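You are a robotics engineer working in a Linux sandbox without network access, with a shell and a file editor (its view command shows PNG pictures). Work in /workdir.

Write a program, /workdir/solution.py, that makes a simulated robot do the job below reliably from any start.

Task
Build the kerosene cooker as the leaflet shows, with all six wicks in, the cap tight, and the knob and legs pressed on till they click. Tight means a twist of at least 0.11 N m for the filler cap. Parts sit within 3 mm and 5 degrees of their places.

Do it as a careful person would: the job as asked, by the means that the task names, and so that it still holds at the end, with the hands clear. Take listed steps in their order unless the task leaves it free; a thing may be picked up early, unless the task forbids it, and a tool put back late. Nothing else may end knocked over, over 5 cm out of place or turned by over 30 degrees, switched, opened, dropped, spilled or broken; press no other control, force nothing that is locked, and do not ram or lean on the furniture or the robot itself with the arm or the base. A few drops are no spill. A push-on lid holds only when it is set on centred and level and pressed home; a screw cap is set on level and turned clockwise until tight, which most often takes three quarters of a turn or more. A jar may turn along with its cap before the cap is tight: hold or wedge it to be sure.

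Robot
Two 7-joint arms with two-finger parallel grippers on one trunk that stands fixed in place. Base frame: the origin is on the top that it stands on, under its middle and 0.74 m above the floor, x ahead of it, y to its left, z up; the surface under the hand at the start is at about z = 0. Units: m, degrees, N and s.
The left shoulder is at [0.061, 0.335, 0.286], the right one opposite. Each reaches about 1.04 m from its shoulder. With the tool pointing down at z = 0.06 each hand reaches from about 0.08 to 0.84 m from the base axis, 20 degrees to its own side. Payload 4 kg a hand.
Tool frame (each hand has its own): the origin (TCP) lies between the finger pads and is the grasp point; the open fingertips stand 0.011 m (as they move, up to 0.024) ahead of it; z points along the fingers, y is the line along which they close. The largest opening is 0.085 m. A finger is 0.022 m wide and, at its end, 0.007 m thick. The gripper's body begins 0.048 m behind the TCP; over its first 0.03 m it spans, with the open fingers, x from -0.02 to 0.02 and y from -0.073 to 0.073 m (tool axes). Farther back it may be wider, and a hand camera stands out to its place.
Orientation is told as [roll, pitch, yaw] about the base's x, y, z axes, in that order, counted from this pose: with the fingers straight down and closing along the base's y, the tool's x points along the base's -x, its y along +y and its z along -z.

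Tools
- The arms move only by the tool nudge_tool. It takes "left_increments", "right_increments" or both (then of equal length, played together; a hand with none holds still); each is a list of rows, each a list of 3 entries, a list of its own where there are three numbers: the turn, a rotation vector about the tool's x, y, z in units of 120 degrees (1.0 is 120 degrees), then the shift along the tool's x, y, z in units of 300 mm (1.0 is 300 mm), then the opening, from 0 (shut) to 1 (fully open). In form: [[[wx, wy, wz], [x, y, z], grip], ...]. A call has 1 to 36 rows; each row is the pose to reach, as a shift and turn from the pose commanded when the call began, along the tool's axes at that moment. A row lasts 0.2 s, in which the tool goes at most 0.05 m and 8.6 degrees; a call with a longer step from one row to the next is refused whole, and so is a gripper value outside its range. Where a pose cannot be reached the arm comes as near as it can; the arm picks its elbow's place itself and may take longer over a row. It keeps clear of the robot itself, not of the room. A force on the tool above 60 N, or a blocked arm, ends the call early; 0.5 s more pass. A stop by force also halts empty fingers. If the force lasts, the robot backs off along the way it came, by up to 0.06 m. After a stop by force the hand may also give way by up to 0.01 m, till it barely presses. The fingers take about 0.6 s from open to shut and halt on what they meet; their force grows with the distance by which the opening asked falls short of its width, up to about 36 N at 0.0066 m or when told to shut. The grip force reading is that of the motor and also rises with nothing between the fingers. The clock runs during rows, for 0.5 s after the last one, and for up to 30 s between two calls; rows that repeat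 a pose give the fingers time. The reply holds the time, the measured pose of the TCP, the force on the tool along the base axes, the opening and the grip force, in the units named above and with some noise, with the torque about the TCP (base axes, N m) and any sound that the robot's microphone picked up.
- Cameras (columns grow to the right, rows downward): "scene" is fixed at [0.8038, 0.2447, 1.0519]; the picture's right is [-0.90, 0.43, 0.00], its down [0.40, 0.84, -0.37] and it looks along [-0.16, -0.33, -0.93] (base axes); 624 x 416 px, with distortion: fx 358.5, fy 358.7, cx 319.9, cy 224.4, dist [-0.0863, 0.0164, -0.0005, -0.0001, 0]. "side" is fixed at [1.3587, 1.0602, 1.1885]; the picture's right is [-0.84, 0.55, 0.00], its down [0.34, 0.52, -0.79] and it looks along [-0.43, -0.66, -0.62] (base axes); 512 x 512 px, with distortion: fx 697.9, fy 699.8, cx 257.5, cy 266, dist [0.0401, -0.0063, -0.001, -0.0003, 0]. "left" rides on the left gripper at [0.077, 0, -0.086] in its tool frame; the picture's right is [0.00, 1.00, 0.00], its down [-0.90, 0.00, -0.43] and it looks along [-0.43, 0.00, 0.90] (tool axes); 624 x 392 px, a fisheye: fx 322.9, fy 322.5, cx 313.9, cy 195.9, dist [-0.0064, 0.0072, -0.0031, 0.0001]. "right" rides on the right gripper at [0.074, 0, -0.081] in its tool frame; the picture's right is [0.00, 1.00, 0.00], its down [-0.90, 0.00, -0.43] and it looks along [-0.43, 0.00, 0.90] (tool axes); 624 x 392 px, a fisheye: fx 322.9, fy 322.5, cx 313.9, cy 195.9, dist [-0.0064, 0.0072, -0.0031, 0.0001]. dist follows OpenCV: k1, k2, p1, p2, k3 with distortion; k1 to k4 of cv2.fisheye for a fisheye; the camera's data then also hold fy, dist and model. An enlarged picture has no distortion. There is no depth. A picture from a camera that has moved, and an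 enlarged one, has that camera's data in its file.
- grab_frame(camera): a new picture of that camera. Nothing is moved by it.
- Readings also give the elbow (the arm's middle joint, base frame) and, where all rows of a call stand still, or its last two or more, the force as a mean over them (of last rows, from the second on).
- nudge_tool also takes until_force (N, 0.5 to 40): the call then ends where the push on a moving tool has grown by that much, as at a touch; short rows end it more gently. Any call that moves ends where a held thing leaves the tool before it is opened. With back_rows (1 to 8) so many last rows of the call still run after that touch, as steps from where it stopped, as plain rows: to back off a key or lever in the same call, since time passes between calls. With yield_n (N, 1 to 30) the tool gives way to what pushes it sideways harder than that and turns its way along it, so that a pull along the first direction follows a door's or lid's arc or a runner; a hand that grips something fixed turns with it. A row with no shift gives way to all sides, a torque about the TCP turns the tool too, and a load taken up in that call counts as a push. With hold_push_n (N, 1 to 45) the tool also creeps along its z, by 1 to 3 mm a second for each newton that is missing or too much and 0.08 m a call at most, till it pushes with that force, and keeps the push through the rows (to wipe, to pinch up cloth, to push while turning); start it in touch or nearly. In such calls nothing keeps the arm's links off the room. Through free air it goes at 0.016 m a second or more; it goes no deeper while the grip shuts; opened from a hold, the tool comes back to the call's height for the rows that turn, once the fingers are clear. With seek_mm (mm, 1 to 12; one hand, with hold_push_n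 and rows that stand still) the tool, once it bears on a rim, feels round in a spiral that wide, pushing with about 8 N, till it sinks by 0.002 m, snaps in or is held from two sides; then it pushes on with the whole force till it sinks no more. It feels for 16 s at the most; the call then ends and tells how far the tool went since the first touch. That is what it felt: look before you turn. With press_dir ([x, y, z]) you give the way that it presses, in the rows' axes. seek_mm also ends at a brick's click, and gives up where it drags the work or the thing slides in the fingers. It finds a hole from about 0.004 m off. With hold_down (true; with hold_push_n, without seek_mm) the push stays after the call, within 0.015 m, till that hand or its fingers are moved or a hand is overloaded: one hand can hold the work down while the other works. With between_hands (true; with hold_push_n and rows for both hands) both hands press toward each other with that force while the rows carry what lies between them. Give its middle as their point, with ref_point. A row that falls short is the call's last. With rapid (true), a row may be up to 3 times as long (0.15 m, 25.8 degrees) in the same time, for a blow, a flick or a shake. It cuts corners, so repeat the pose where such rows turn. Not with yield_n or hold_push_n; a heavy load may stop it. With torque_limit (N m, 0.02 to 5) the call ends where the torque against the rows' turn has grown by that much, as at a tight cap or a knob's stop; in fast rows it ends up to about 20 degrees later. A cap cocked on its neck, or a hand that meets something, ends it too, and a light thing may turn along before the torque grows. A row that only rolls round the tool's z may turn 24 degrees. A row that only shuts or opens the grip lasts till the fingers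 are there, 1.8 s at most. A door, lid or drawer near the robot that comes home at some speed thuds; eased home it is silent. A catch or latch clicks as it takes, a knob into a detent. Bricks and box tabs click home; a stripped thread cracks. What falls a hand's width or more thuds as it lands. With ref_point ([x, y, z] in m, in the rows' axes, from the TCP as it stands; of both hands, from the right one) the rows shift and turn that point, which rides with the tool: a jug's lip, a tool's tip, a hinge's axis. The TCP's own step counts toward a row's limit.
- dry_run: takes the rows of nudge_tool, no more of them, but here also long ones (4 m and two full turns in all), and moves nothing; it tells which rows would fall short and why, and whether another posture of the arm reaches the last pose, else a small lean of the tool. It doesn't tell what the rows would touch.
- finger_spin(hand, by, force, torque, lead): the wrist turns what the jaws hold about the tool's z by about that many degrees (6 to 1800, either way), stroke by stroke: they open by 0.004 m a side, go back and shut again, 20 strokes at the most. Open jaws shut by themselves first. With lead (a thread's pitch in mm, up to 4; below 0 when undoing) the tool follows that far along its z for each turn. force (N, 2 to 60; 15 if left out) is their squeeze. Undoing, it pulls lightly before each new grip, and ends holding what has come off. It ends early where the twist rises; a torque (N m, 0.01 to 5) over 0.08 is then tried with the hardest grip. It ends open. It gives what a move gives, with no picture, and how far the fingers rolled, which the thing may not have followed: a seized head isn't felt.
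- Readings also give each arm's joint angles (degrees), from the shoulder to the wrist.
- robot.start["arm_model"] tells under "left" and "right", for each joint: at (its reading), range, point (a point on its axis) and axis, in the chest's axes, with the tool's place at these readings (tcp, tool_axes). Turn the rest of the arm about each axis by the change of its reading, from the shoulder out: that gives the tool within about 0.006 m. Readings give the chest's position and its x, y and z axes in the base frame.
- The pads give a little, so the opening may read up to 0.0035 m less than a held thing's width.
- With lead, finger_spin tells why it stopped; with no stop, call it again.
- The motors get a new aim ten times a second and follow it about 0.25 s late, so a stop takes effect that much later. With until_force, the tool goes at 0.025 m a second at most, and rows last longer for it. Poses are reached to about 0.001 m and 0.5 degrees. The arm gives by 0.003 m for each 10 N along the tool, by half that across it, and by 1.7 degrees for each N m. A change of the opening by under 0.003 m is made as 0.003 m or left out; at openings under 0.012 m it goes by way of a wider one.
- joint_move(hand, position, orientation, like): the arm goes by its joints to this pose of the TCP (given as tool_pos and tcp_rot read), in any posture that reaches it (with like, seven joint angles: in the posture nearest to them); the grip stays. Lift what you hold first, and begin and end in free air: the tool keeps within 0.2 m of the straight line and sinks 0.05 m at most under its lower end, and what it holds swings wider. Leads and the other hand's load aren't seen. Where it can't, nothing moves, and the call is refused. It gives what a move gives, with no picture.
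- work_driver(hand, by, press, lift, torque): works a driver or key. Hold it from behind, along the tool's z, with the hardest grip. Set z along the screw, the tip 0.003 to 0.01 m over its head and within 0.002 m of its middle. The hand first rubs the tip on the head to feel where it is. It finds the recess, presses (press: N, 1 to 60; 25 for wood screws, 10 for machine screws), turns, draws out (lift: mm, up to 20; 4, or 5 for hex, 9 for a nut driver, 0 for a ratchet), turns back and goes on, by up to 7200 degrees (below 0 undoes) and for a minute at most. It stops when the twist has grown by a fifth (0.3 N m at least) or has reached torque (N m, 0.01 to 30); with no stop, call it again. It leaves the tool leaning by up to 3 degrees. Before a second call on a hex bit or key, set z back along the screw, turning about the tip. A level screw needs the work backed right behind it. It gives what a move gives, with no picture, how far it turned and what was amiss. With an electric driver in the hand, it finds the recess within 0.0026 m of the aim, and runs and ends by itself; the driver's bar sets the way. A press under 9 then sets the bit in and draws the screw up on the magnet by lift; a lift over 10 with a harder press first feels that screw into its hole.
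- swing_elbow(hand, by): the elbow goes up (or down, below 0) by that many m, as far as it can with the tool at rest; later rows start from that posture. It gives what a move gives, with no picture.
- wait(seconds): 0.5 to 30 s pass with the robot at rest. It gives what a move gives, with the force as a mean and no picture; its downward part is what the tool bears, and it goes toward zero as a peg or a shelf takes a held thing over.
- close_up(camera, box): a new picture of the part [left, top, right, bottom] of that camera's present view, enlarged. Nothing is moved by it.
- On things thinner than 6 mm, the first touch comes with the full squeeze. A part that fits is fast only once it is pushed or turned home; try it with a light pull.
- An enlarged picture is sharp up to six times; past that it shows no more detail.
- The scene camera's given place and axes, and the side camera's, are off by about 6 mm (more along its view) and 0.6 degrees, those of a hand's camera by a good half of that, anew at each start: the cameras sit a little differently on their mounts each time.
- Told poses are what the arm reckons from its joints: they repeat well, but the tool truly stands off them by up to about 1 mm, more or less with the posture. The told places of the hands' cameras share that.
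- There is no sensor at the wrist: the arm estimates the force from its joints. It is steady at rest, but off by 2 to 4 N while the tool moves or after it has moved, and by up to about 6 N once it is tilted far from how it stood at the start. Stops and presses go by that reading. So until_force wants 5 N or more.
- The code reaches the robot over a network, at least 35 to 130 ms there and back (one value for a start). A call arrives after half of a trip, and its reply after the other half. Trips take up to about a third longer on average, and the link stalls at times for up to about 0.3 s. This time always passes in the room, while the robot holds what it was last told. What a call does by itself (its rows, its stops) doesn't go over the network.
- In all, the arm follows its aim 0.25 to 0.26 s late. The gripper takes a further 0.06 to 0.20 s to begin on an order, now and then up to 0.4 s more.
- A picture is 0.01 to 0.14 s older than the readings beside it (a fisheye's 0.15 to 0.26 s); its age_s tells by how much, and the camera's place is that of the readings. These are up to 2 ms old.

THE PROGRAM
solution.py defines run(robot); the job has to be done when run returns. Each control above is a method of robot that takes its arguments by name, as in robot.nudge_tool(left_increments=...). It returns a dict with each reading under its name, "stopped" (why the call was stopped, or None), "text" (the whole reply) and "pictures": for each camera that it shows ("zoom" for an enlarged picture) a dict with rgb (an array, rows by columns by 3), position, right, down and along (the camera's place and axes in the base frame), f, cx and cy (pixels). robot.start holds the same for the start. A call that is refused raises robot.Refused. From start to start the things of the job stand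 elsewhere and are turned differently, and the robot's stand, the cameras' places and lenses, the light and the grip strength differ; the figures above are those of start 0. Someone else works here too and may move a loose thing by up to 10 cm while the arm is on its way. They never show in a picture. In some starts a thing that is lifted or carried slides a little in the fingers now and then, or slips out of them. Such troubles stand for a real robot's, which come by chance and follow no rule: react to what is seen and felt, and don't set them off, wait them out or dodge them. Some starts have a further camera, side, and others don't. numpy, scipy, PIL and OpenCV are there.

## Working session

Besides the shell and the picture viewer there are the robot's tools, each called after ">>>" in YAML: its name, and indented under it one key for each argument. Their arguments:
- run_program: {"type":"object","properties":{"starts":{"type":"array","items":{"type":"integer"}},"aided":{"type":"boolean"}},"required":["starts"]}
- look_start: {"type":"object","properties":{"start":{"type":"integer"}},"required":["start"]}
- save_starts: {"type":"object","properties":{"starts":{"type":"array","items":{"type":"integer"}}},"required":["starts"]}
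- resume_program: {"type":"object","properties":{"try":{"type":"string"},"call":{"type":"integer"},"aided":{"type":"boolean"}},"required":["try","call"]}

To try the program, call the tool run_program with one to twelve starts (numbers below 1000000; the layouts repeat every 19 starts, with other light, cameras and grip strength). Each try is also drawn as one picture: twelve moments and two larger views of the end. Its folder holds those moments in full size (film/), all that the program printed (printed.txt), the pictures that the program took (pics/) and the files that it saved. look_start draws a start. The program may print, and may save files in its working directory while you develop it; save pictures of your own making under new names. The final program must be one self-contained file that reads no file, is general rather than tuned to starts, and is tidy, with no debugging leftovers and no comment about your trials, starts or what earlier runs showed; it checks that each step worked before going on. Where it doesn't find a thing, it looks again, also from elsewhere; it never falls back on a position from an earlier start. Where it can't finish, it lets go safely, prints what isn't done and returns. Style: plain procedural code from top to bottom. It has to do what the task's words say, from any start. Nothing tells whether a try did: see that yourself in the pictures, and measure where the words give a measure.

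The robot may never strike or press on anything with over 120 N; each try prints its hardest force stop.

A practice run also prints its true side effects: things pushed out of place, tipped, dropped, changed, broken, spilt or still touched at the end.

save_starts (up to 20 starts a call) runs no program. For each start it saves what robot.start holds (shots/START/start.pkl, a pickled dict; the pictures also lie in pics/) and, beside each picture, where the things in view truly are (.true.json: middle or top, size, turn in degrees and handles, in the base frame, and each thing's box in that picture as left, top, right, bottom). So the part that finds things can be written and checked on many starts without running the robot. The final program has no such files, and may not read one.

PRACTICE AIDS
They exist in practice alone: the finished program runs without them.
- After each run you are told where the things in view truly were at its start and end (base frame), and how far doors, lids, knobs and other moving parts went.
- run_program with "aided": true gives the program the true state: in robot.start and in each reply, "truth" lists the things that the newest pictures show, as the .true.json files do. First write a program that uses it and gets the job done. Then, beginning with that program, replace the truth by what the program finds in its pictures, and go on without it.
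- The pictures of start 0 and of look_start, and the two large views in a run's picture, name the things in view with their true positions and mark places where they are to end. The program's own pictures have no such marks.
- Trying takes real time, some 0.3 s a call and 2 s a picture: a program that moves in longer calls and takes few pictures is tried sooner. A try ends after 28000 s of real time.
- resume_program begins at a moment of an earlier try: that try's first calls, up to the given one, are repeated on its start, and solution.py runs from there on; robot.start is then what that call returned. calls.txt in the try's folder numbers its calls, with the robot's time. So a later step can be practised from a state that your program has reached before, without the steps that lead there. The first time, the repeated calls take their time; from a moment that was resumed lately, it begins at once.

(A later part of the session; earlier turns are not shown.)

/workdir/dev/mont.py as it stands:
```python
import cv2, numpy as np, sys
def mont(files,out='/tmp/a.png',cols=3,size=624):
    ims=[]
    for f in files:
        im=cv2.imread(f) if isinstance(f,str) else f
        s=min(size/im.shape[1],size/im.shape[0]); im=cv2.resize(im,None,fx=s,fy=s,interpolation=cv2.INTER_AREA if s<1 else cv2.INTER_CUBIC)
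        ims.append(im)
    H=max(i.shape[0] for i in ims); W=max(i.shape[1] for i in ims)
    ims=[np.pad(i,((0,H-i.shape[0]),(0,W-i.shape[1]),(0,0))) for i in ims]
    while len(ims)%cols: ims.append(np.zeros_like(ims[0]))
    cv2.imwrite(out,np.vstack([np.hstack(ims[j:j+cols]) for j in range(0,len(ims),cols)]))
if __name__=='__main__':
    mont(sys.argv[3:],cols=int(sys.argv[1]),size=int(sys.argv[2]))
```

>>> run_program:
  starts: [78,80,84,87,88,89,90,91,94,97,99,100]

```text
start 78: the program ran to its end; ended at 698 s after 299 calls; force stops 0; side effects: none; picture: runs/033_start78/film.png
truly, at the start (base frame, m): cooker tank middle [0.506, -0.003, 0.044], turned 93.0 degrees; wick middle [0.663, 0.175, 0.029], turned 91.0 degrees; wick middle [0.662, 0.215, 0.029], turned 91.0 degrees; wick middle [0.661, 0.255, 0.029], turned 91.0 degrees; wick middle [0.66, 0.295, 0.029], turned 91.0 degrees; wick middle [0.659, 0.335, 0.029], turned 91.0 degrees; wick middle [0.658, 0.375, 0.029], turned 91.0 degrees; small flame sleeve middle [0.699, -0.454, 0.038], turned -45.0 degrees; wide flame sleeve middle [0.557, -0.189, 0.047], turned 83.0 degrees; heat shield middle [0.534, -0.397, 0.059], turned -89.0 degrees; flame spreader middle [0.65, -0.359, 0.022], turned 64.0 degrees; pan ring middle [0.507, 0.251, 0.023], turned 91.0 degrees; filler cap middle [0.399, -0.262, 0.014], turned -132.0 degrees; wick knob middle [0.474, 0.435, 0.011], turned 0.0 degrees; cooker leg middle [0.438, -0.377, 0.07], turned 89.0 degrees; cooker leg middle [0.439, -0.307, 0.07], turned 89.0 degrees
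truly, at the end (base frame, m): cooker tank middle [0.506, -0.003, 0.044], turned 93.0 degrees; wick middle [0.534, 0.015, 0.087], turned 64.0 degrees; wick middle [0.505, 0.031, 0.087], turned 49.0 degrees; wick middle [0.476, 0.014, 0.087], turned 33.0 degrees; wick middle [0.477, -0.021, 0.087], turned 49.0 degrees; wick middle [0.507, -0.037, 0.087], turned 49.0 degrees; wick middle [0.536, -0.019, 0.087], turned 49.0 degrees; small flame sleeve middle [0.506, -0.003, 0.1], turned 8.0 degrees; wide flame sleeve middle [0.505, -0.002, 0.099], turned 79.0 degrees; heat shield middle [0.506, -0.002, 0.105], turned -5.0 degrees; flame spreader middle [0.506, -0.002, 0.138], turned 77.0 degrees; pan ring middle [0.497, -0.003, 0.177], turned 93.0 degrees; filler cap middle [0.59, 0.001, 0.066], turned -86.0 degrees; wick knob middle [0.46, 0.069, 0.07], turned 106.0 degrees; cooker leg middle [0.545, 0.073, 0.116], turned 135.0 degrees; cooker leg middle [0.421, -0.007, 0.116], turned 151.0 degrees
the knob has been set down anew
the cooker is built

start 80: the program ran to its end; ended at 791 s after 313 calls; force stops 0; side effects: none; picture: runs/033_start80/film.png
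truly, at the start (base frame, m): cooker tank middle [0.521, -0.001, 0.044], turned -88.0 degrees; wick middle [0.66, 0.193, 0.029], turned 95.0 degrees; wick middle [0.657, 0.233, 0.029], turned 95.0 degrees; wick middle [0.654, 0.273, 0.029], turned 95.0 degrees; wick middle [0.651, 0.313, 0.029], turned 95.0 degrees; wick middle [0.648, 0.353, 0.029], turned 95.0 degrees; wick middle [0.644, 0.393, 0.029], turned 95.0 degrees; small flame sleeve middle [0.593, -0.454, 0.039], turned -111.0 degrees; wide flame sleeve middle [0.572, -0.189, 0.047], turned 160.0 degrees; heat shield middle [0.477, -0.422, 0.059], turned -173.0 degrees; flame spreader middle [0.641, -0.3, 0.022], turned 8.0 degrees; pan ring middle [0.477, 0.399, 0.023], turned -46.0 degrees; filler cap middle [0.669, -0.218, 0.014], turned 155.0 degrees; wick knob middle [0.642, 0.161, 0.018], turned 17.0 degrees; cooker leg middle [0.392, -0.37, 0.07], turned 90.0 degrees; cooker leg middle [0.392, -0.3, 0.07], turned 90.0 degrees
truly, at the end (base frame, m): cooker tank middle [0.518, 0.009, 0.044], turned -94.0 degrees; wick middle [0.491, 0.028, 0.087], turned 75.0 degrees; wick middle [0.521, 0.042, 0.087], turned 61.0 degrees; wick middle [0.549, 0.023, 0.087], turned 61.0 degrees; wick middle [0.547, -0.01, 0.087], turned 60.0 degrees; wick middle [0.516, -0.024, 0.087], turned 61.0 degrees; wick middle [0.488, -0.006, 0.087], turned 21.0 degrees; small flame sleeve middle [0.519, 0.009, 0.1], turned -11.0 degrees; wide flame sleeve middle [0.519, 0.009, 0.099], turned 166.0 degrees; heat shield middle [0.519, 0.009, 0.105], turned -90.0 degrees; flame spreader middle [0.519, 0.009, 0.138], turned 42.0 degrees; pan ring middle [0.527, 0.008, 0.177], turned -94.0 degrees; filler cap middle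 [0.435, 0.015, 0.066], turned -173.0 degrees; wick knob middle [0.555, -0.068, 0.07], turned -31.0 degrees; cooker leg middle [0.481, 0.086, 0.116], turned -169.0 degrees; cooker leg middle [0.603, 0.003, 0.116], turned 86.0 degrees
the cap lies otherwise than planned
the cap has been set down anew
the cooker is built

start 84: the program ran to its end; ended at 684 s after 282 calls; force stops 0; side effects: none; picture: runs/033_start84/film.png
truly, at the start (base frame, m): cooker tank middle [0.537, 0.039, 0.044], turned 90.0 degrees; wick middle [0.676, 0.22, 0.029], turned 83.0 degrees; wick middle [0.681, 0.26, 0.029], turned 83.0 degrees; wick middle [0.686, 0.299, 0.029], turned 83.0 degrees; wick middle [0.691, 0.339, 0.029], turned 83.0 degrees; wick middle [0.695, 0.379, 0.029], turned 83.0 degrees; wick middle [0.7, 0.418, 0.029], turned 83.0 degrees; small flame sleeve middle [0.703, -0.351, 0.042], turned -104.0 degrees; wide flame sleeve middle [0.55, -0.217, 0.047], turned 91.0 degrees; heat shield middle [0.54, -0.379, 0.059], turned -167.0 degrees; flame spreader middle [0.704, -0.254, 0.022], turned 34.0 degrees; pan ring middle [0.538, 0.289, 0.023], turned 53.0 degrees; filler cap middle [0.71, -0.166, 0.018], turned -165.0 degrees; wick knob middle [0.458, 0.479, 0.018], turned -146.0 degrees; cooker leg middle [0.449, -0.345, 0.07], turned 91.0 degrees; cooker leg middle [0.448, -0.275, 0.07], turned 91.0 degrees
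truly, at the end (base frame, m): cooker tank middle [0.535, 0.035, 0.044], turned 87.0 degrees; wick middle [0.565, 0.051, 0.087], turned 68.0 degrees; wick middle [0.537, 0.069, 0.087], turned 67.0 degrees; wick middle [0.507, 0.053, 0.087], turned 65.0 degrees; wick middle [0.505, 0.019, 0.087], turned 66.0 degrees; wick middle [0.534, 0.001, 0.087], turned 66.0 degrees; wick middle [0.564, 0.016, 0.087], turned 65.0 degrees; small flame sleeve middle [0.535, 0.035, 0.1], turned -95.0 degrees; wide flame sleeve middle [0.536, 0.036, 0.099], turned 110.0 degrees; heat shield middle [0.536, 0.035, 0.105], turned -86.0 degrees; flame spreader middle [0.536, 0.036, 0.138], turned 62.0 degrees; pan ring middle [0.527, 0.035, 0.177], turned 87.0 degrees; filler cap middle [0.619, 0.031, 0.066], turned 174.0 degrees; wick knob middle [0.496, 0.11, 0.07], turned 133.0 degrees; cooker leg middle [0.581, 0.107, 0.116], turned 134.0 degrees; cooker leg middle [0.45, 0.039, 0.116], turned 163.0 degrees
the cooker is built

start 87: the program ran to its end; ended at 690 s after 285 calls; force stops 0; side effects: none; picture: runs/033_start87/film.png
truly, at the start (base frame, m): cooker tank middle [0.574, 0.034, 0.044], turned 90.0 degrees; wick middle [0.675, 0.228, 0.029], turned 92.0 degrees; wick middle [0.673, 0.268, 0.029], turned 92.0 degrees; wick middle [0.671, 0.308, 0.029], turned 92.0 degrees; wick middle [0.67, 0.348, 0.029], turned 92.0 degrees; wick middle [0.668, 0.388, 0.029], turned 92.0 degrees; wick middle [0.667, 0.428, 0.029], turned 92.0 degrees; small flame sleeve middle [0.682, -0.39, 0.042], turned -24.0 degrees; wide flame sleeve middle [0.528, -0.169, 0.047], turned -103.0 degrees; heat shield middle [0.548, -0.385, 0.059], turned 71.0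 degrees; flame spreader middle [0.694, -0.248, 0.022], turned 56.0 degrees; pan ring middle [0.532, 0.264, 0.023], turned 104.0 degrees; filler cap middle [0.68, -0.155, 0.018], turned -102.0 degrees; wick knob middle [0.539, 0.474, 0.013], turned 162.0 degrees; cooker leg middle [0.447, -0.338, 0.07], turned 91.0 degrees; cooker leg middle [0.445, -0.268, 0.07], turned 91.0 degrees
truly, at the end (base frame, m): cooker tank middle [0.572, 0.035, 0.044], turned 91.0 degrees; wick middle [0.601, 0.053, 0.087], turned 78.0 degrees; wick middle [0.571, 0.069, 0.087], turned 79.0 degrees; wick middle [0.542, 0.051, 0.087], turned 79.0 degrees; wick middle [0.543, 0.016, 0.087], turned 79.0 degrees; wick middle [0.572, 0.001, 0.087], turned 79.0 degrees; wick middle [0.602, 0.018, 0.087], turned 79.0 degrees; small flame sleeve middle [0.572, 0.034, 0.1], turned 34.0 degrees; wide flame sleeve middle [0.572, 0.034, 0.099], turned -121.0 degrees; heat shield middle [0.572, 0.036, 0.105], turned 150.0 degrees; flame spreader middle [0.571, 0.035, 0.138], turned 79.0 degrees; pan ring middle [0.563, 0.035, 0.177], turned 91.0 degrees; filler cap middle [0.655, 0.037, 0.066], turned -115.0 degrees; wick knob middle [0.527, 0.107, 0.07], turned 38.0 degrees; cooker leg middle [0.612, 0.109, 0.116], turned 78.0 degrees; cooker leg middle [0.487, 0.033, 0.116], turned 153.0 degrees
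the cooker is built

start 88: the program ran to its end; ended at 669 s after 282 calls; force stops 0; side effects: none; picture: runs/033_start88/film.png
truly, at the start (base frame, m): cooker tank middle [0.502, -0.024, 0.044], turned 92.0 degrees; wick middle [0.649, 0.193, 0.029], turned 91.0 degrees; wick middle [0.648, 0.233, 0.029], turned 91.0 degrees; wick middle [0.647, 0.273, 0.029], turned 91.0 degrees; wick middle [0.646, 0.313, 0.029], turned 91.0 degrees; wick middle [0.645, 0.353, 0.029], turned 91.0 degrees; wick middle [0.644, 0.393, 0.029], turned 91.0 degrees; small flame sleeve middle [0.616, -0.331, 0.042], turned 162.0 degrees; wide flame sleeve middle [0.494, -0.213, 0.047], turned 91.0 degrees; heat shield middle [0.599, -0.447, 0.057], turned 90.0 degrees; flame spreader middle [0.615, -0.238, 0.022], turned 126.0 degrees; pan ring middle [0.489, 0.231, 0.023], turned 118.0 degrees; filler cap middle [0.392, -0.18, 0.018], turned -40.0 degrees; wick knob middle [0.58, 0.428, 0.018], turned -15.0 degrees; cooker leg middle [0.39, -0.365, 0.07], turned 91.0 degrees; cooker leg middle [0.389, -0.295, 0.07], turned 91.0 degrees
truly, at the end (base frame, m): cooker tank middle [0.503, -0.022, 0.044], turned 92.0 degrees; wick middle [0.532, -0.004, 0.087], turned 77.0 degrees; wick middle [0.502, 0.011, 0.087], turned 64.0 degrees; wick middle [0.473, -0.007, 0.087], turned 48.0 degrees; wick middle [0.474, -0.04, 0.087], turned 48.0 degrees; wick middle [0.504, -0.056, 0.087], turned 49.0 degrees; wick middle [0.533, -0.038, 0.087], turned 48.0 degrees; small flame sleeve middle [0.503, -0.023, 0.1], turned -155.0 degrees; wide flame sleeve middle [0.504, -0.023, 0.099], turned 110.0 degrees; heat shield middle [0.502, -0.022, 0.105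], turned 166.0 degrees; flame spreader middle [0.503, -0.022, 0.138], turned 136.0 degrees; pan ring middle [0.494, -0.023, 0.177], turned 93.0 degrees; filler cap middle [0.587, -0.019, 0.066], turned -12.0 degrees; wick knob middle [0.457, 0.049, 0.07], turned -66.0 degrees; cooker leg middle [0.542, 0.053, 0.116], turned 64.0 degrees; cooker leg middle [0.418, -0.026, 0.116], turned 124.0 degrees
the knob lies otherwise than planned
the cooker is built

start 89: the program ran to its end; ended at 718 s after 302 calls; force stops 0; side effects: none; picture: runs/033_start89/film.png
truly, at the start (base frame, m): cooker tank middle [0.515, -0.118, 0.044], turned 176.0 degrees; wick middle [0.674, 0.065, 0.029], turned 86.0 degrees; wick middle [0.677, 0.104, 0.029], turned 86.0 degrees; wick middle [0.68, 0.144, 0.029], turned 86.0 degrees; wick middle [0.683, 0.184, 0.029], turned 86.0 degrees; wick middle [0.685, 0.224, 0.029], turned 86.0 degrees; wick middle [0.688, 0.264, 0.029], turned 86.0 degrees; small flame sleeve middle [0.668, -0.477, 0.042], turned 3.0 degrees; wide flame sleeve middle [0.529, -0.32, 0.047], turned -61.0 degrees; heat shield middle [0.542, -0.468, 0.059], turned 90.0 degrees; flame spreader middle [0.72, -0.344, 0.019], turned -130.0 degrees; pan ring middle [0.576, 0.198, 0.023], turned 84.0 degrees; filler cap middle [0.646, -0.336, 0.018], turned -164.0 degrees; wick knob middle [0.685, 0.324, 0.011], turned 175.0 degrees; cooker leg middle [0.442, -0.47, 0.07], turned 90.0 degrees; cooker leg middle [0.442, -0.4, 0.07], turned 90.0 degrees
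truly, at the end (base frame, m): cooker tank middle [0.515, -0.118, 0.044], turned 176.0 degrees; wick middle [0.534, -0.09, 0.087], turned -22.0 degrees; wick middle [0.549, -0.12, 0.087], turned 53.0 degrees; wick middle [0.531, -0.149, 0.087], turned 37.0 degrees; wick middle [0.497, -0.146, 0.087], turned 23.0 degrees; wick middle [0.482, -0.116, 0.087], turned 22.0 degrees; wick middle [0.501, -0.088, 0.087], turned 22.0 degrees; small flame sleeve middle [0.516, -0.119, 0.1], turned 25.0 degrees; wide flame sleeve middle [0.515, -0.119, 0.099], turned -43.0 degrees; heat shield middle [0.516, -0.119, 0.105], turned 105.0 degrees; flame spreader middle [0.515, -0.118, 0.138], turned -62.0 degrees; pan ring middle [0.508, -0.114, 0.177], turned 56.0 degrees; filler cap middle [0.521, -0.035, 0.066], turned -100.0 degrees; wick knob middle [0.439, -0.156, 0.07], turned -161.0 degrees; cooker leg middle [0.591, -0.081, 0.116], turned 70.0 degrees; cooker leg middle [0.51, -0.203, 0.116], turned 86.0 degrees
the knob has been set down anew
the cooker is built

start 90: the program ran to its end; ended at 859 s after 339 calls; force stops 0; side effects: none; picture: runs/033_start90/film.png
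truly, at the start (base frame, m): cooker tank middle [0.487, -0.022, 0.044], turned -179.0 degrees; wick middle [0.637, 0.203, 0.029], turned 97.0 degrees; wick middle [0.632, 0.243, 0.029], turned 97.0 degrees; wick middle [0.626, 0.283, 0.029], turned 97.0 degrees; wick middle [0.621, 0.322, 0.029], turned 97.0 degrees; wick middle [0.616, 0.362, 0.029], turned 97.0 degrees; wick middle [0.611, 0.402, 0.029], turned 97.0 degrees; small flame sleeve middle [0.612, -0.422, 0.042], turned -87.0 degrees; wide flame sleeve middle [0.521, -0.245, 0.047], turned -158.0 degrees; heat shield middle [0.505, -0.388, 0.059], turned 94.0 degrees; flame spreader middle [0.641, -0.304, 0.022], turned -6.0 degrees; pan ring middle [0.457, 0.254, 0.023], turned 92.0 degrees; filler cap middle [0.383, -0.213, 0.018], turned -63.0 degrees; wick knob middle [0.67, 0.408, 0.012], turned -87.0 degrees; cooker leg middle [0.406, -0.397, 0.07], turned 94.0 degrees; cooker leg middle [0.401, -0.328, 0.07], turned 94.0 degrees
truly, at the end (base frame, m): cooker tank middle [0.483, -0.015, 0.044], turned -178.0 degrees; wick middle [0.499, 0.015, 0.087], turned 54.0 degrees; wick middle [0.518, -0.014, 0.087], turned 54.0 degrees; wick middle [0.501, -0.044, 0.087], turned 40.0 degrees; wick middle [0.468, -0.045, 0.087], turned 25.0 degrees; wick middle [0.45, -0.016, 0.087], turned 24.0 degrees; wick middle [0.466, 0.014, 0.087], turned 22.0 degrees; small flame sleeve middle [0.484, -0.016, 0.1], turned -1.0 degrees; wide flame sleeve middle [0.484, -0.015, 0.099], turned -138.0 degrees; heat shield middle [0.484, -0.014, 0.105], turned 170.0 degrees; flame spreader middle [0.483, -0.015, 0.138], turned 33.0 degrees; pan ring middle [0.476, -0.012, 0.177], turned 62.0 degrees; filler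 cap middle [0.48, 0.069, 0.066], turned -21.0 degrees; wick knob middle [0.411, -0.06, 0.07], turned 47.0 degrees; cooker leg middle [0.555, 0.03, 0.116], turned 126.0 degrees; cooker leg middle [0.487, -0.1, 0.116], turned 37.0 degrees
the knob has been set down anew
the knob has been set down anew
the spreader slipped out of the fingers
the spreader is not where it was
the shield is not where it was
the cooker is built

start 91: the program ran to its end; ended at 667 s after 274 calls; force stops 0; side effects: none; picture: runs/033_start91/film.png
truly, at the start (base frame, m): cooker tank middle [0.53, -0.01, 0.044], turned 90.0 degrees; wick middle [0.675, 0.178, 0.029], turned 91.0 degrees; wick middle [0.675, 0.218, 0.029], turned 91.0 degrees; wick middle [0.674, 0.258, 0.029], turned 91.0 degrees; wick middle [0.674, 0.298, 0.029], turned 91.0 degrees; wick middle [0.673, 0.338, 0.029], turned 91.0 degrees; wick middle [0.673, 0.378, 0.029], turned 91.0 degrees; small flame sleeve middle [0.665, -0.435, 0.042], turned 118.0 degrees; wide flame sleeve middle [0.534, -0.218, 0.047], turned -126.0 degrees; heat shield middle [0.543, -0.389, 0.059], turned 94.0 degrees; flame spreader middle [0.713, -0.302, 0.02], turned 170.0 degrees; pan ring middle [0.501, 0.216, 0.023], turned -101.0 degrees; filler cap middle [0.65, -0.164, 0.014], turned 168.0 degrees; wick knob middle [0.5, 0.401, 0.018], turned -131.0 degrees; cooker leg middle [0.443, -0.398, 0.07], turned 94.0 degrees; cooker leg middle [0.438, -0.328, 0.07], turned 94.0 degrees
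truly, at the end (base frame, m): cooker tank middle [0.526, -0.011, 0.044], turned 90.0 degrees; wick middle [0.556, -0.028, 0.087], turned 77.0 degrees; wick middle [0.526, -0.045, 0.087], turned 61.0 degrees; wick middle [0.497, -0.028, 0.087], turned 62.0 degrees; wick middle [0.497, 0.006, 0.087], turned 61.0 degrees; wick middle [0.526, 0.023, 0.087], turned 61.0 degrees; wick middle [0.556, 0.007, 0.087], turned 32.0 degrees; small flame sleeve middle [0.526, -0.011, 0.1], turned -175.0 degrees; wide flame sleeve middle [0.526, -0.01, 0.099], turned -109.0 degrees; heat shield middle [0.527, -0.011, 0.105], turned 172.0 degrees; flame spreader middle [0.526, -0.01, 0.138], turned -178.0 degrees; pan ring middle [0.531, -0.019, 0.177], turned -150.0 degrees; filler cap middle [0.61, -0.01, 0.066], turned 118.0 degrees; wick knob middle [0.483, 0.063, 0.07], turned -133.0 degrees; cooker leg middle [0.569, -0.084, 0.116], turned 64.0 degrees; cooker leg middle [0.441, -0.011, 0.116], turned 169.0 degrees
the cooker is built

start 94: the program ran to its end; ended at 814 s after 321 calls; force stops 0; side effects: none; picture: runs/033_start94/film.png
truly, at the start (base frame, m): cooker tank middle [0.556, 0.046, 0.044], turned -12.0 degrees; wick middle [0.667, 0.244, 0.029], turned 89.0 degrees; wick middle [0.668, 0.284, 0.029], turned 89.0 degrees; wick middle [0.669, 0.323, 0.029], turned 89.0 degrees; wick middle [0.67, 0.363, 0.029], turned 89.0 degrees; wick middle [0.671, 0.403, 0.029], turned 89.0 degrees; wick middle [0.672, 0.443, 0.029], turned 89.0 degrees; small flame sleeve middle [0.668, -0.426, 0.024], turned 179.0 degrees; wide flame sleeve middle [0.54, -0.161, 0.047], turned 88.0 degrees; heat shield middle [0.53, -0.309, 0.059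], turned 88.0 degrees; flame spreader middle [0.675, -0.225, 0.022], turned -153.0 degrees; pan ring middle [0.495, 0.343, 0.023], turned -88.0 degrees; filler cap middle [0.7, -0.12, 0.018], turned -117.0 degrees; wick knob middle [0.639, 0.323, 0.018], turned 102.0 degrees; cooker leg middle [0.43, -0.308, 0.07], turned 88.0 degrees; cooker leg middle [0.432, -0.238, 0.07], turned 88.0 degrees
truly, at the end (base frame, m): cooker tank middle [0.551, 0.044, 0.044], turned -15.0 degrees; wick middle [0.56, 0.011, 0.087], turned 47.0 degrees; wick middle [0.584, 0.036, 0.087], turned 60.0 degrees; wick middle [0.575, 0.069, 0.087], turned 44.0 degrees; wick middle [0.543, 0.077, 0.087], turned 44.0 degrees; wick middle [0.519, 0.053, 0.087], turned 29.0 degrees; wick middle [0.528, 0.02, 0.087], turned 14.0 degrees; small flame sleeve middle [0.552, 0.044, 0.1], turned 116.0 degrees; wide flame sleeve middle [0.551, 0.043, 0.099], turned 81.0 degrees; heat shield middle [0.552, 0.044, 0.105], turned 149.0 degrees; flame spreader middle [0.552, 0.045, 0.138], turned -106.0 degrees; pan ring middle [0.557, 0.038, 0.177], turned -135.0 degrees; filler cap middle [0.53, -0.037, 0.066], turned -94.0 degrees; wick knob middle [0.633, 0.066, 0.07], turned 93.0 degrees; cooker leg middle [0.611, -0.016, 0.116], turned 42.0 degrees; cooker leg middle [0.573, 0.126, 0.116], turned 88.0 degrees
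the wick 2 slipped out of the fingers
the wick 2 is not where it was
the small sleeve has been set down anew
the cooker is built

start 97: the program ran to its end; ended at 716 s after 298 calls; force stops 0; side effects: none; picture: runs/033_start97/film.png
truly, at the start (base frame, m): cooker tank middle [0.506, -0.003, 0.044], turned 93.0 degrees; wick middle [0.663, 0.175, 0.029], turned 91.0 degrees; wick middle [0.662, 0.215, 0.029], turned 91.0 degrees; wick middle [0.661, 0.255, 0.029], turned 91.0 degrees; wick middle [0.66, 0.295, 0.029], turned 91.0 degrees; wick middle [0.659, 0.335, 0.029], turned 91.0 degrees; wick middle [0.658, 0.375, 0.029], turned 91.0 degrees; small flame sleeve middle [0.699, -0.454, 0.038], turned -45.0 degrees; wide flame sleeve middle [0.557, -0.189, 0.047], turned 83.0 degrees; heat shield middle [0.534, -0.397, 0.059], turned -89.0 degrees; flame spreader middle [0.65, -0.359, 0.022], turned 64.0 degrees; pan ring middle [0.507, 0.251, 0.023], turned 91.0 degrees; filler cap middle [0.399, -0.262, 0.014], turned -132.0 degrees; wick knob middle [0.474, 0.435, 0.011], turned 0.0 degrees; cooker leg middle [0.438, -0.377, 0.07], turned 89.0 degrees; cooker leg middle [0.439, -0.307, 0.07], turned 89.0 degrees
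truly, at the end (base frame, m): cooker tank middle [0.504, -0.002, 0.044], turned 93.0 degrees; wick middle [0.533, 0.016, 0.087], turned 65.0 degrees; wick middle [0.502, 0.032, 0.087], turned 49.0 degrees; wick middle [0.474, 0.013, 0.087], turned 34.0 degrees; wick middle [0.476, -0.021, 0.087], turned 50.0 degrees; wick middle [0.506, -0.037, 0.087], turned 49.0 degrees; wick middle [0.534, -0.018, 0.087], turned 49.0 degrees; small flame sleeve middle [0.503, -0.003, 0.1], turned 9.0 degrees; wide flame sleeve middle [0.504, -0.002, 0.099], turned 91.0 degrees; heat shield middle [0.504, -0.002, 0.105], turned -14.0 degrees; flame spreader middle [0.504, -0.003, 0.138], turned 80.0 degrees; pan ring middle [0.496, -0.003, 0.177], turned 93.0 degrees; filler cap middle [0.588, 0.002, 0.066], turned -100.0 degrees; wick knob middle [0.458, 0.069, 0.07], turned -144.0 degrees; cooker leg middle [0.543, 0.073, 0.116], turned 136.0 degrees; cooker leg middle [0.419, -0.006, 0.116], turned 151.0 degrees
the knob has been set down anew
the cooker is built

start 99: the program ran to its end; ended at 707 s after 293 calls; force stops 0; side effects: none; picture: runs/033_start99/film.png
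truly, at the start (base frame, m): cooker tank middle [0.521, -0.001, 0.044], turned -88.0 degrees; wick middle [0.66, 0.193, 0.029], turned 95.0 degrees; wick middle [0.657, 0.233, 0.029], turned 95.0 degrees; wick middle [0.654, 0.273, 0.029], turned 95.0 degrees; wick middle [0.651, 0.313, 0.029], turned 95.0 degrees; wick middle [0.648, 0.353, 0.029], turned 95.0 degrees; wick middle [0.644, 0.393, 0.029], turned 95.0 degrees; small flame sleeve middle [0.593, -0.454, 0.039], turned -111.0 degrees; wide flame sleeve middle [0.572, -0.189, 0.047], turned 160.0 degrees; heat shield middle [0.477, -0.422, 0.059], turned -173.0 degrees; flame spreader middle [0.641, -0.3, 0.022], turned 8.0 degrees; pan ring middle [0.477, 0.399, 0.023], turned -46.0 degrees; filler cap middle [0.669, -0.218, 0.014], turned 155.0 degrees; wick knob middle [0.642, 0.161, 0.018], turned 17.0 degrees; cooker leg middle [0.392, -0.37, 0.07], turned 90.0 degrees; cooker leg middle [0.392, -0.3, 0.07], turned 90.0 degrees
truly, at the end (base frame, m): cooker tank middle [0.519, 0.001, 0.044], turned -89.0 degrees; wick middle [0.49, -0.017, 0.087], turned 51.0 degrees; wick middle [0.52, -0.034, 0.087], turned 50.0 degrees; wick middle [0.549, -0.016, 0.087], turned 66.0 degrees; wick middle [0.549, 0.018, 0.087], turned 66.0 degrees; wick middle [0.519, 0.036, 0.087], turned 88.0 degrees; wick middle [0.49, 0.018, 0.087], turned 50.0 degrees; small flame sleeve middle [0.52, 0.0, 0.1], turned -20.0 degrees; wide flame sleeve middle [0.52, 0.002, 0.099], turned 169.0 degrees; heat shield middle [0.52, 0.001, 0.105], turned -84.0 degrees; flame spreader middle [0.52, 0.002, 0.138], turned 31.0 degrees; pan ring middle [0.529, 0.001, 0.177], turned -89.0 degrees; filler cap middle [0.435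, 0.0, 0.066], turned 170.0 degrees; wick knob middle [0.563, -0.072, 0.07], turned 18.0 degrees; cooker leg middle [0.478, -0.073, 0.116], turned 33.0 degrees; cooker leg middle [0.604, 0.002, 0.116], turned 121.0 degrees
the cap has been set down anew
the cooker is built

start 100: the program ran to its end; ended at 649 s after 275 calls; force stops 0; side effects: none; picture: runs/033_start100/film.png
truly, at the start (base frame, m): cooker tank middle [0.528, -0.06, 0.044], turned 92.0 degrees; wick middle [0.67, 0.161, 0.029], turned 92.0 degrees; wick middle [0.669, 0.201, 0.029], turned 92.0 degrees; wick middle [0.668, 0.241, 0.029], turned 92.0 degrees; wick middle [0.667, 0.281, 0.029], turned 92.0 degrees; wick middle [0.665, 0.321, 0.029], turned 92.0 degrees; wick middle [0.664, 0.361, 0.029], turned 92.0 degrees; small flame sleeve middle [0.456, -0.217, 0.042], turned 108.0 degrees; wide flame sleeve middle [0.547, -0.274, 0.047], turned 88.0 degrees; heat shield middle [0.572, -0.473, 0.059], turned 107.0 degrees; flame spreader middle [0.717, -0.344, 0.019], turned -3.0 degrees; pan ring middle [0.503, 0.202, 0.023], turned 14.0 degrees; filler cap middle [0.692, -0.259, 0.018], turned 124.0 degrees; wick knob middle [0.457, 0.368, 0.018], turned 135.0 degrees; cooker leg middle [0.436, -0.42, 0.07], turned 88.0 degrees; cooker leg middle [0.438, -0.351, 0.07], turned 88.0 degrees
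truly, at the end (base frame, m): cooker tank middle [0.528, -0.06, 0.044], turned 92.0 degrees; wick middle [0.559, -0.076, 0.087], turned 93.0 degrees; wick middle [0.529, -0.094, 0.087], turned 94.0 degrees; wick middle [0.5, -0.078, 0.087], turned 78.0 degrees; wick middle [0.499, -0.044, 0.087], turned 78.0 degrees; wick middle [0.528, -0.027, 0.087], turned 78.0 degrees; wick middle [0.557, -0.042, 0.087], turned 94.0 degrees; small flame sleeve middle [0.529, -0.061, 0.1], turned 113.0 degrees; wide flame sleeve middle [0.529, -0.06, 0.099], turned 96.0 degrees; heat shield middle [0.528, -0.06, 0.105], turned -172.0 degrees; flame spreader middle [0.53, -0.06, 0.138], turned 1.0 degrees; pan ring middle [0.533, -0.052, 0.177], turned -29.0 degrees; filler cap middle [0.612, -0.058, 0.066], turned 142.0 degrees; wick knob middle [0.484, 0.012, 0.07], turned 64.0 degrees; cooker leg middle [0.573, -0.133, 0.116], turned 59.0 degrees; cooker leg middle [0.443, -0.062, 0.116], turned 150.0 degrees
the cooker is built
```

View /workdir/runs/033_start90/film.png

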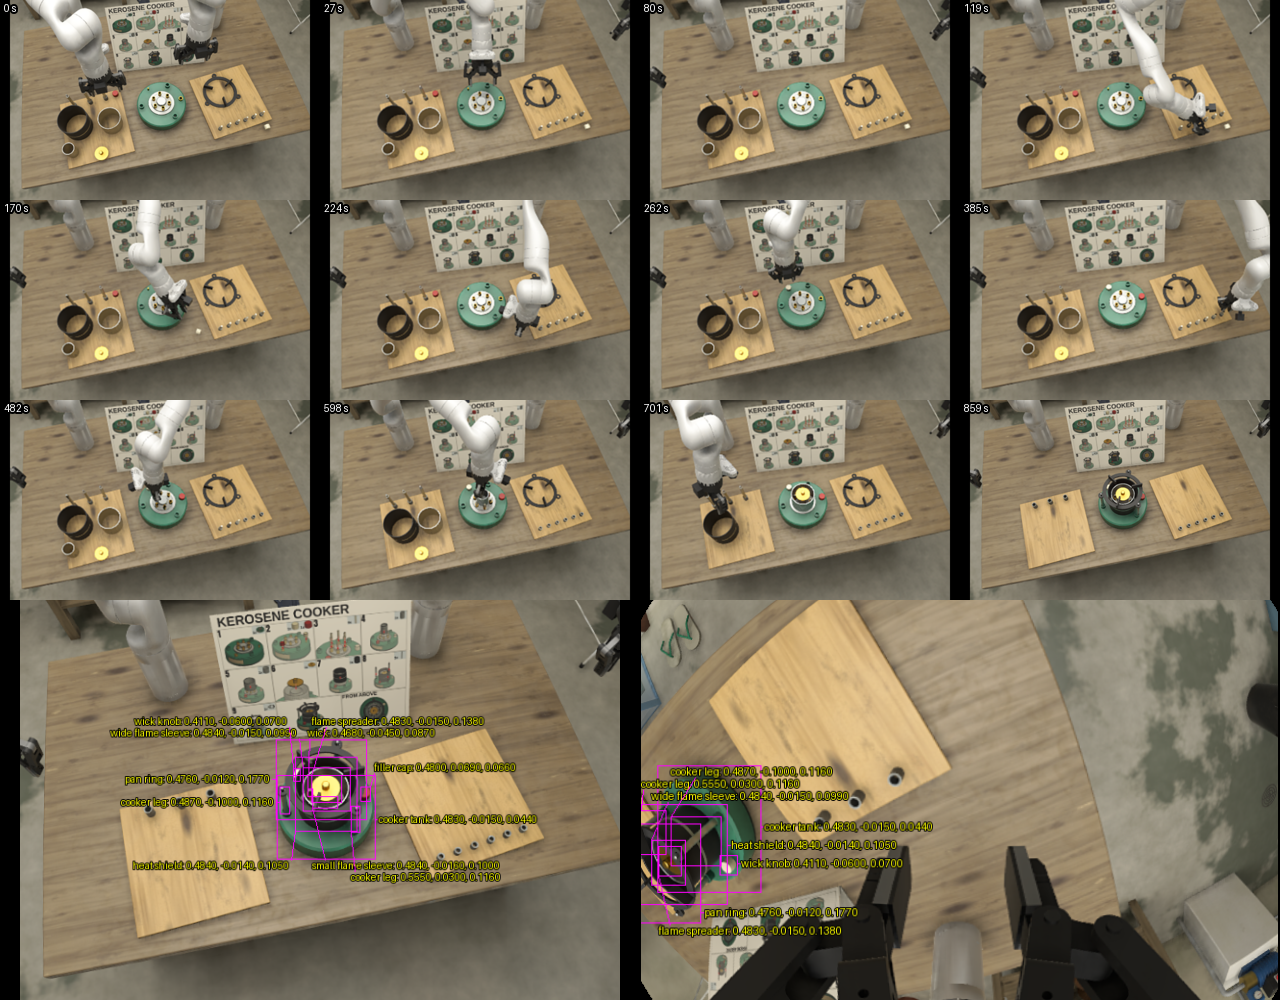

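View /workdir/runs/033_start94/film.png

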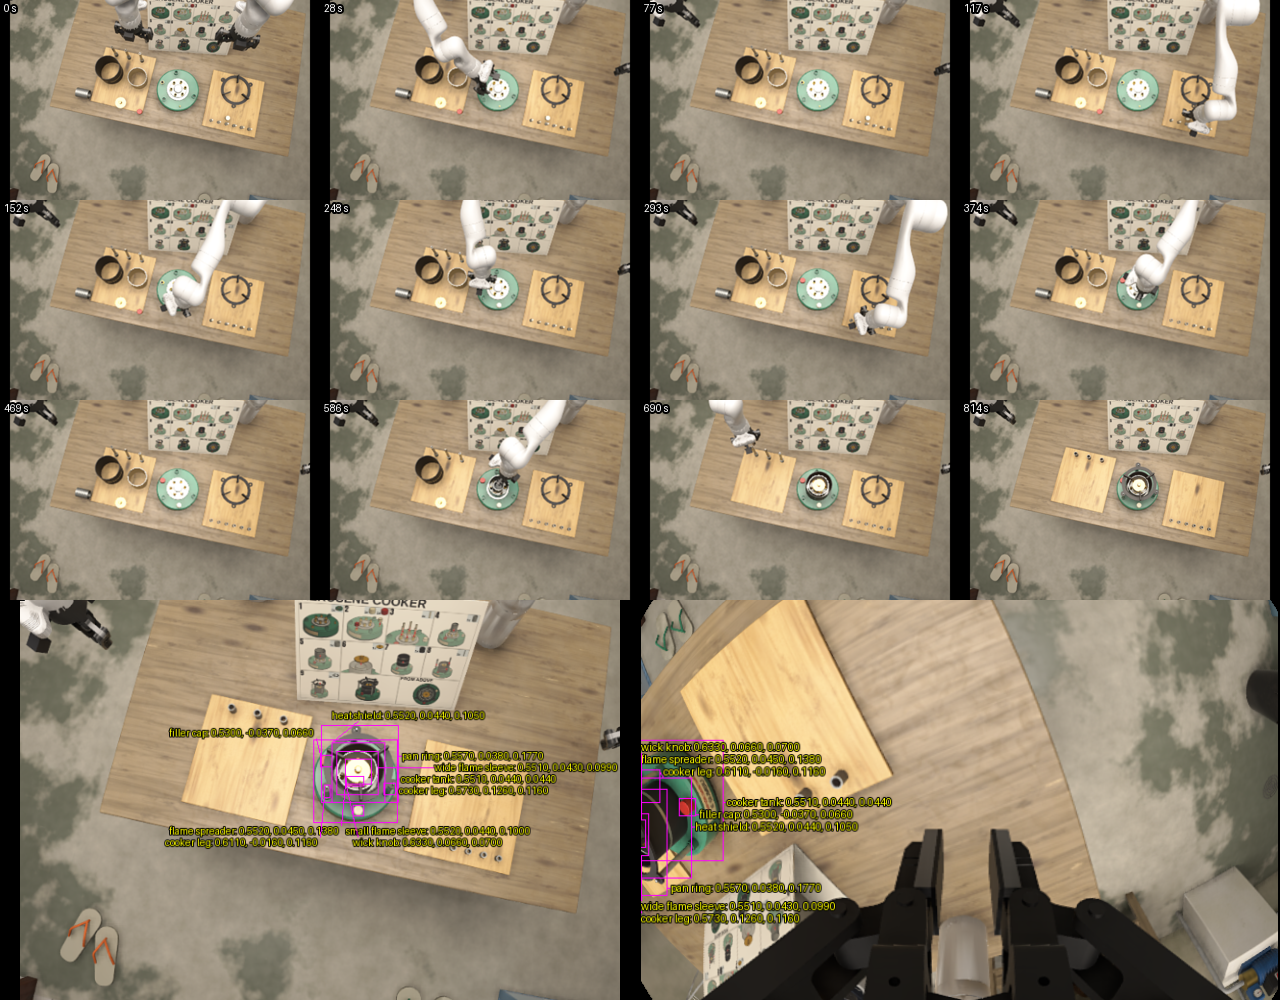

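```bash
cd /workdir; cmp solution.py runs/033_start100/solution.py && echo same; grep -n -i "open(\|pickle\|DBG\|truth\|trial\|imwrite\|start [0-9]" solution.py; head -30 solution.py; python3 dev/mont.py 4 490 $(for d in runs/033_start*; do ls $d/pics/*_zoom.png | tail -1; done)
```

```text
same
"""Builds the kerosene cooker in the leaflet's order: knob and cap, six wicks, small sleeve, wide
sleeve, flame spreader, heat shield, three legs, pan ring.

Every thing has a small outline model. It is found by matching that outline to the edges in the
cameras' pictures, measured again just before it is gripped, once more in the fingers, and a last
time in its place. Poses are 4 x 4 matrices in the base frame; a thing's own frame lies in the
middle of its foot, with z along its axis.
"""
from contextlib import suppress
from types import SimpleNamespace

import cv2
import numpy as np
from scipy.optimize import least_squares
from scipy.spatial.transform import Rotation

MM = 0.001
HANDS = ("left", "right")
UP = np.array([0.0, 0.0, 1.0])
BOARD_TOP = 9 * MM

S = SimpleNamespace()


class Trouble(Exception):
    """A step that cannot be carried out as things stand."""


class OutOfSight(Trouble):
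    """A place that no hand's camera can be brought to look at."""
```

View /tmp/a.png

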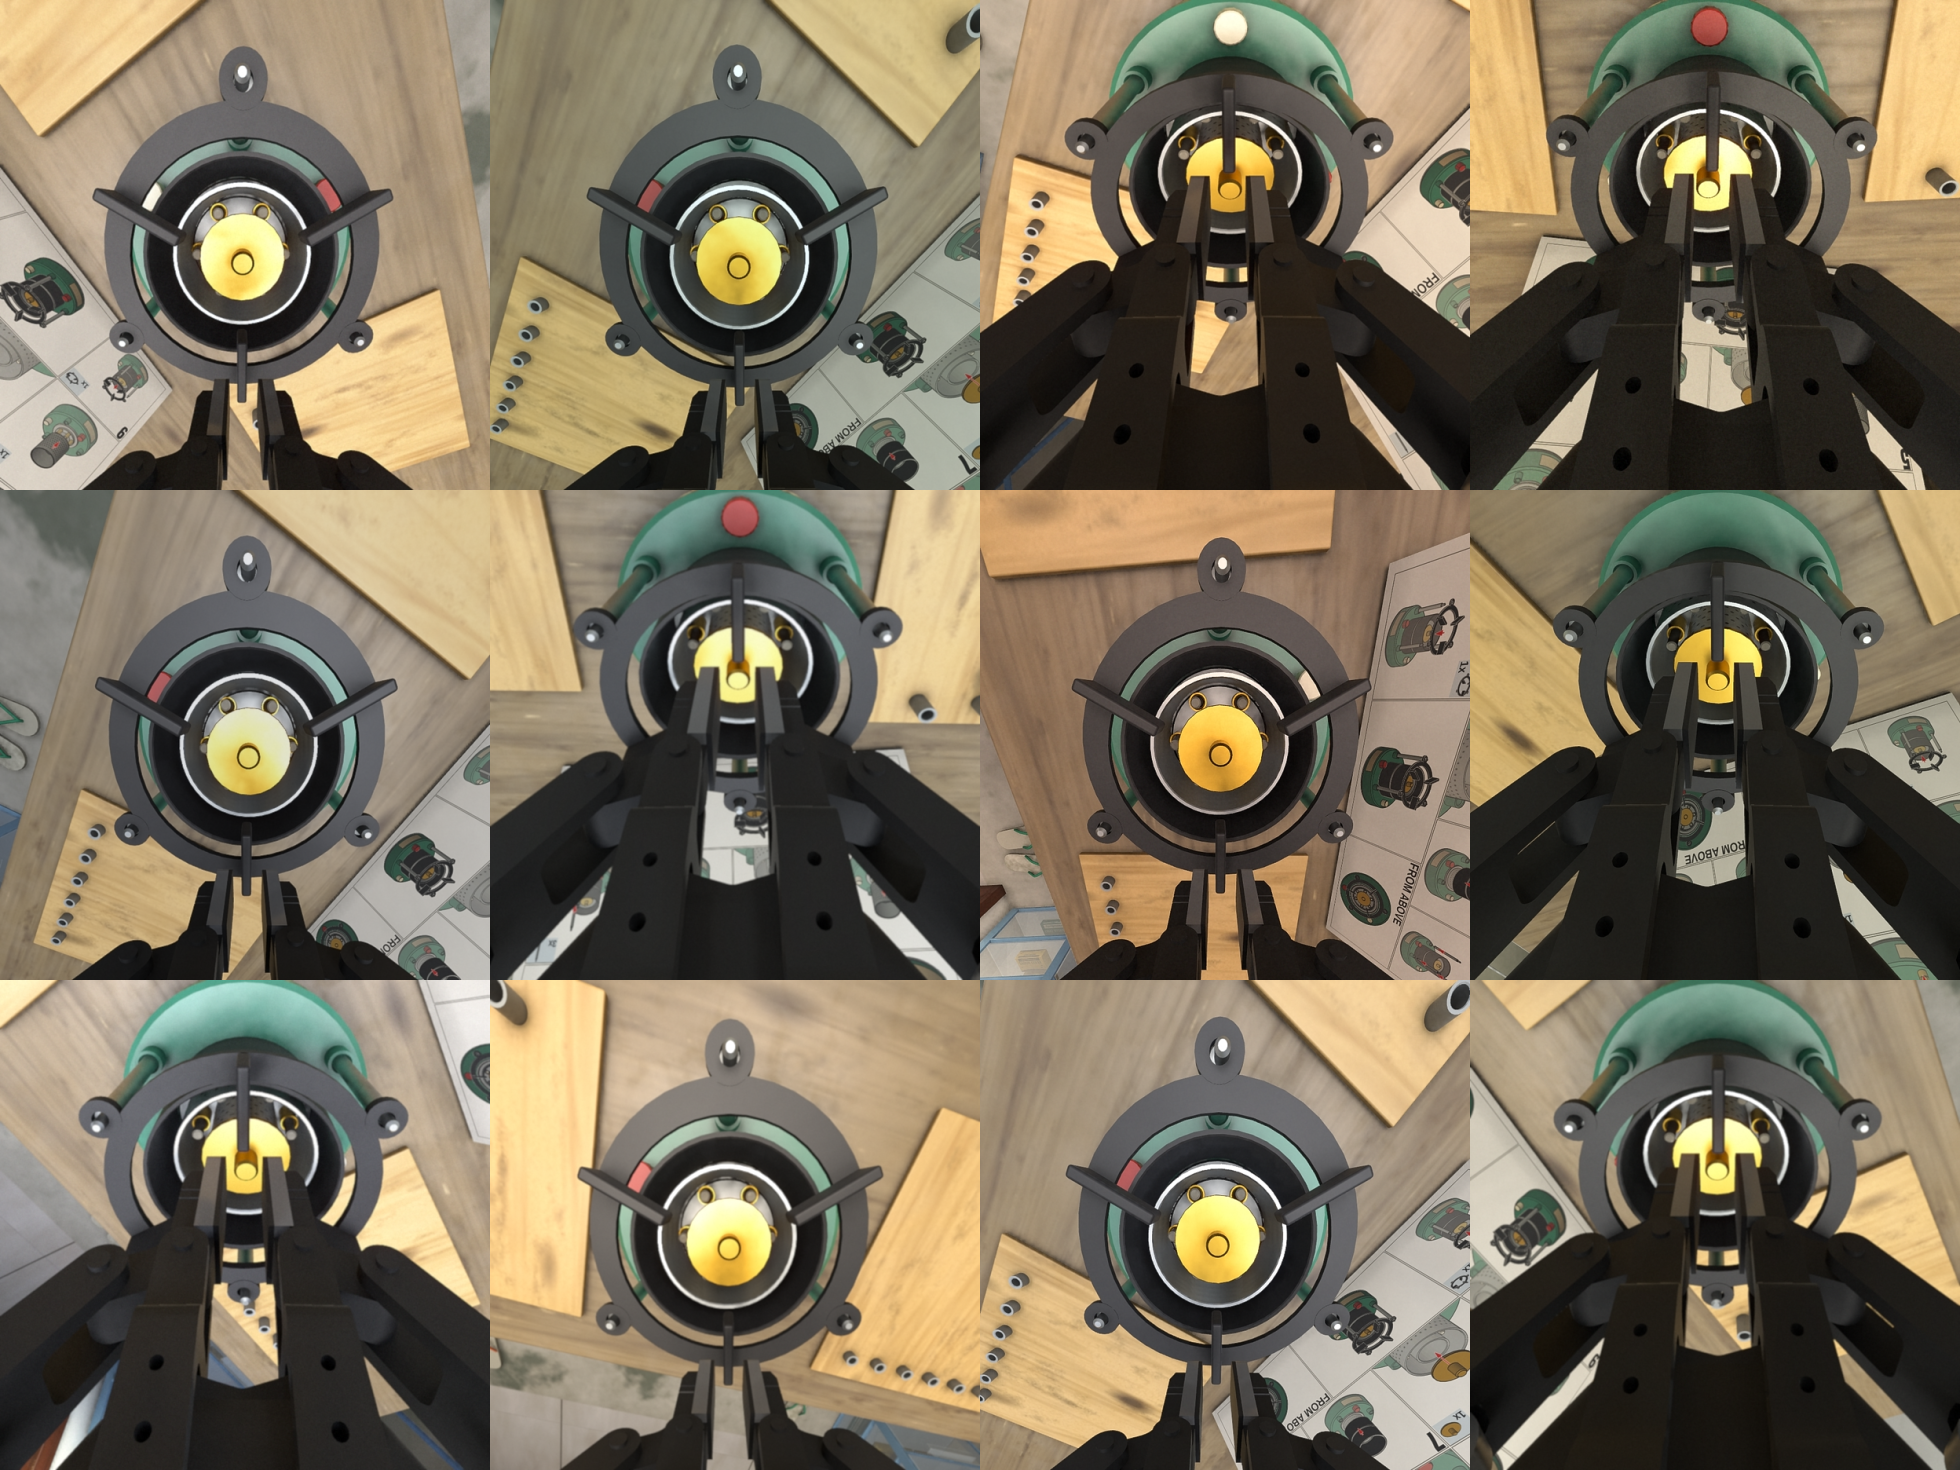

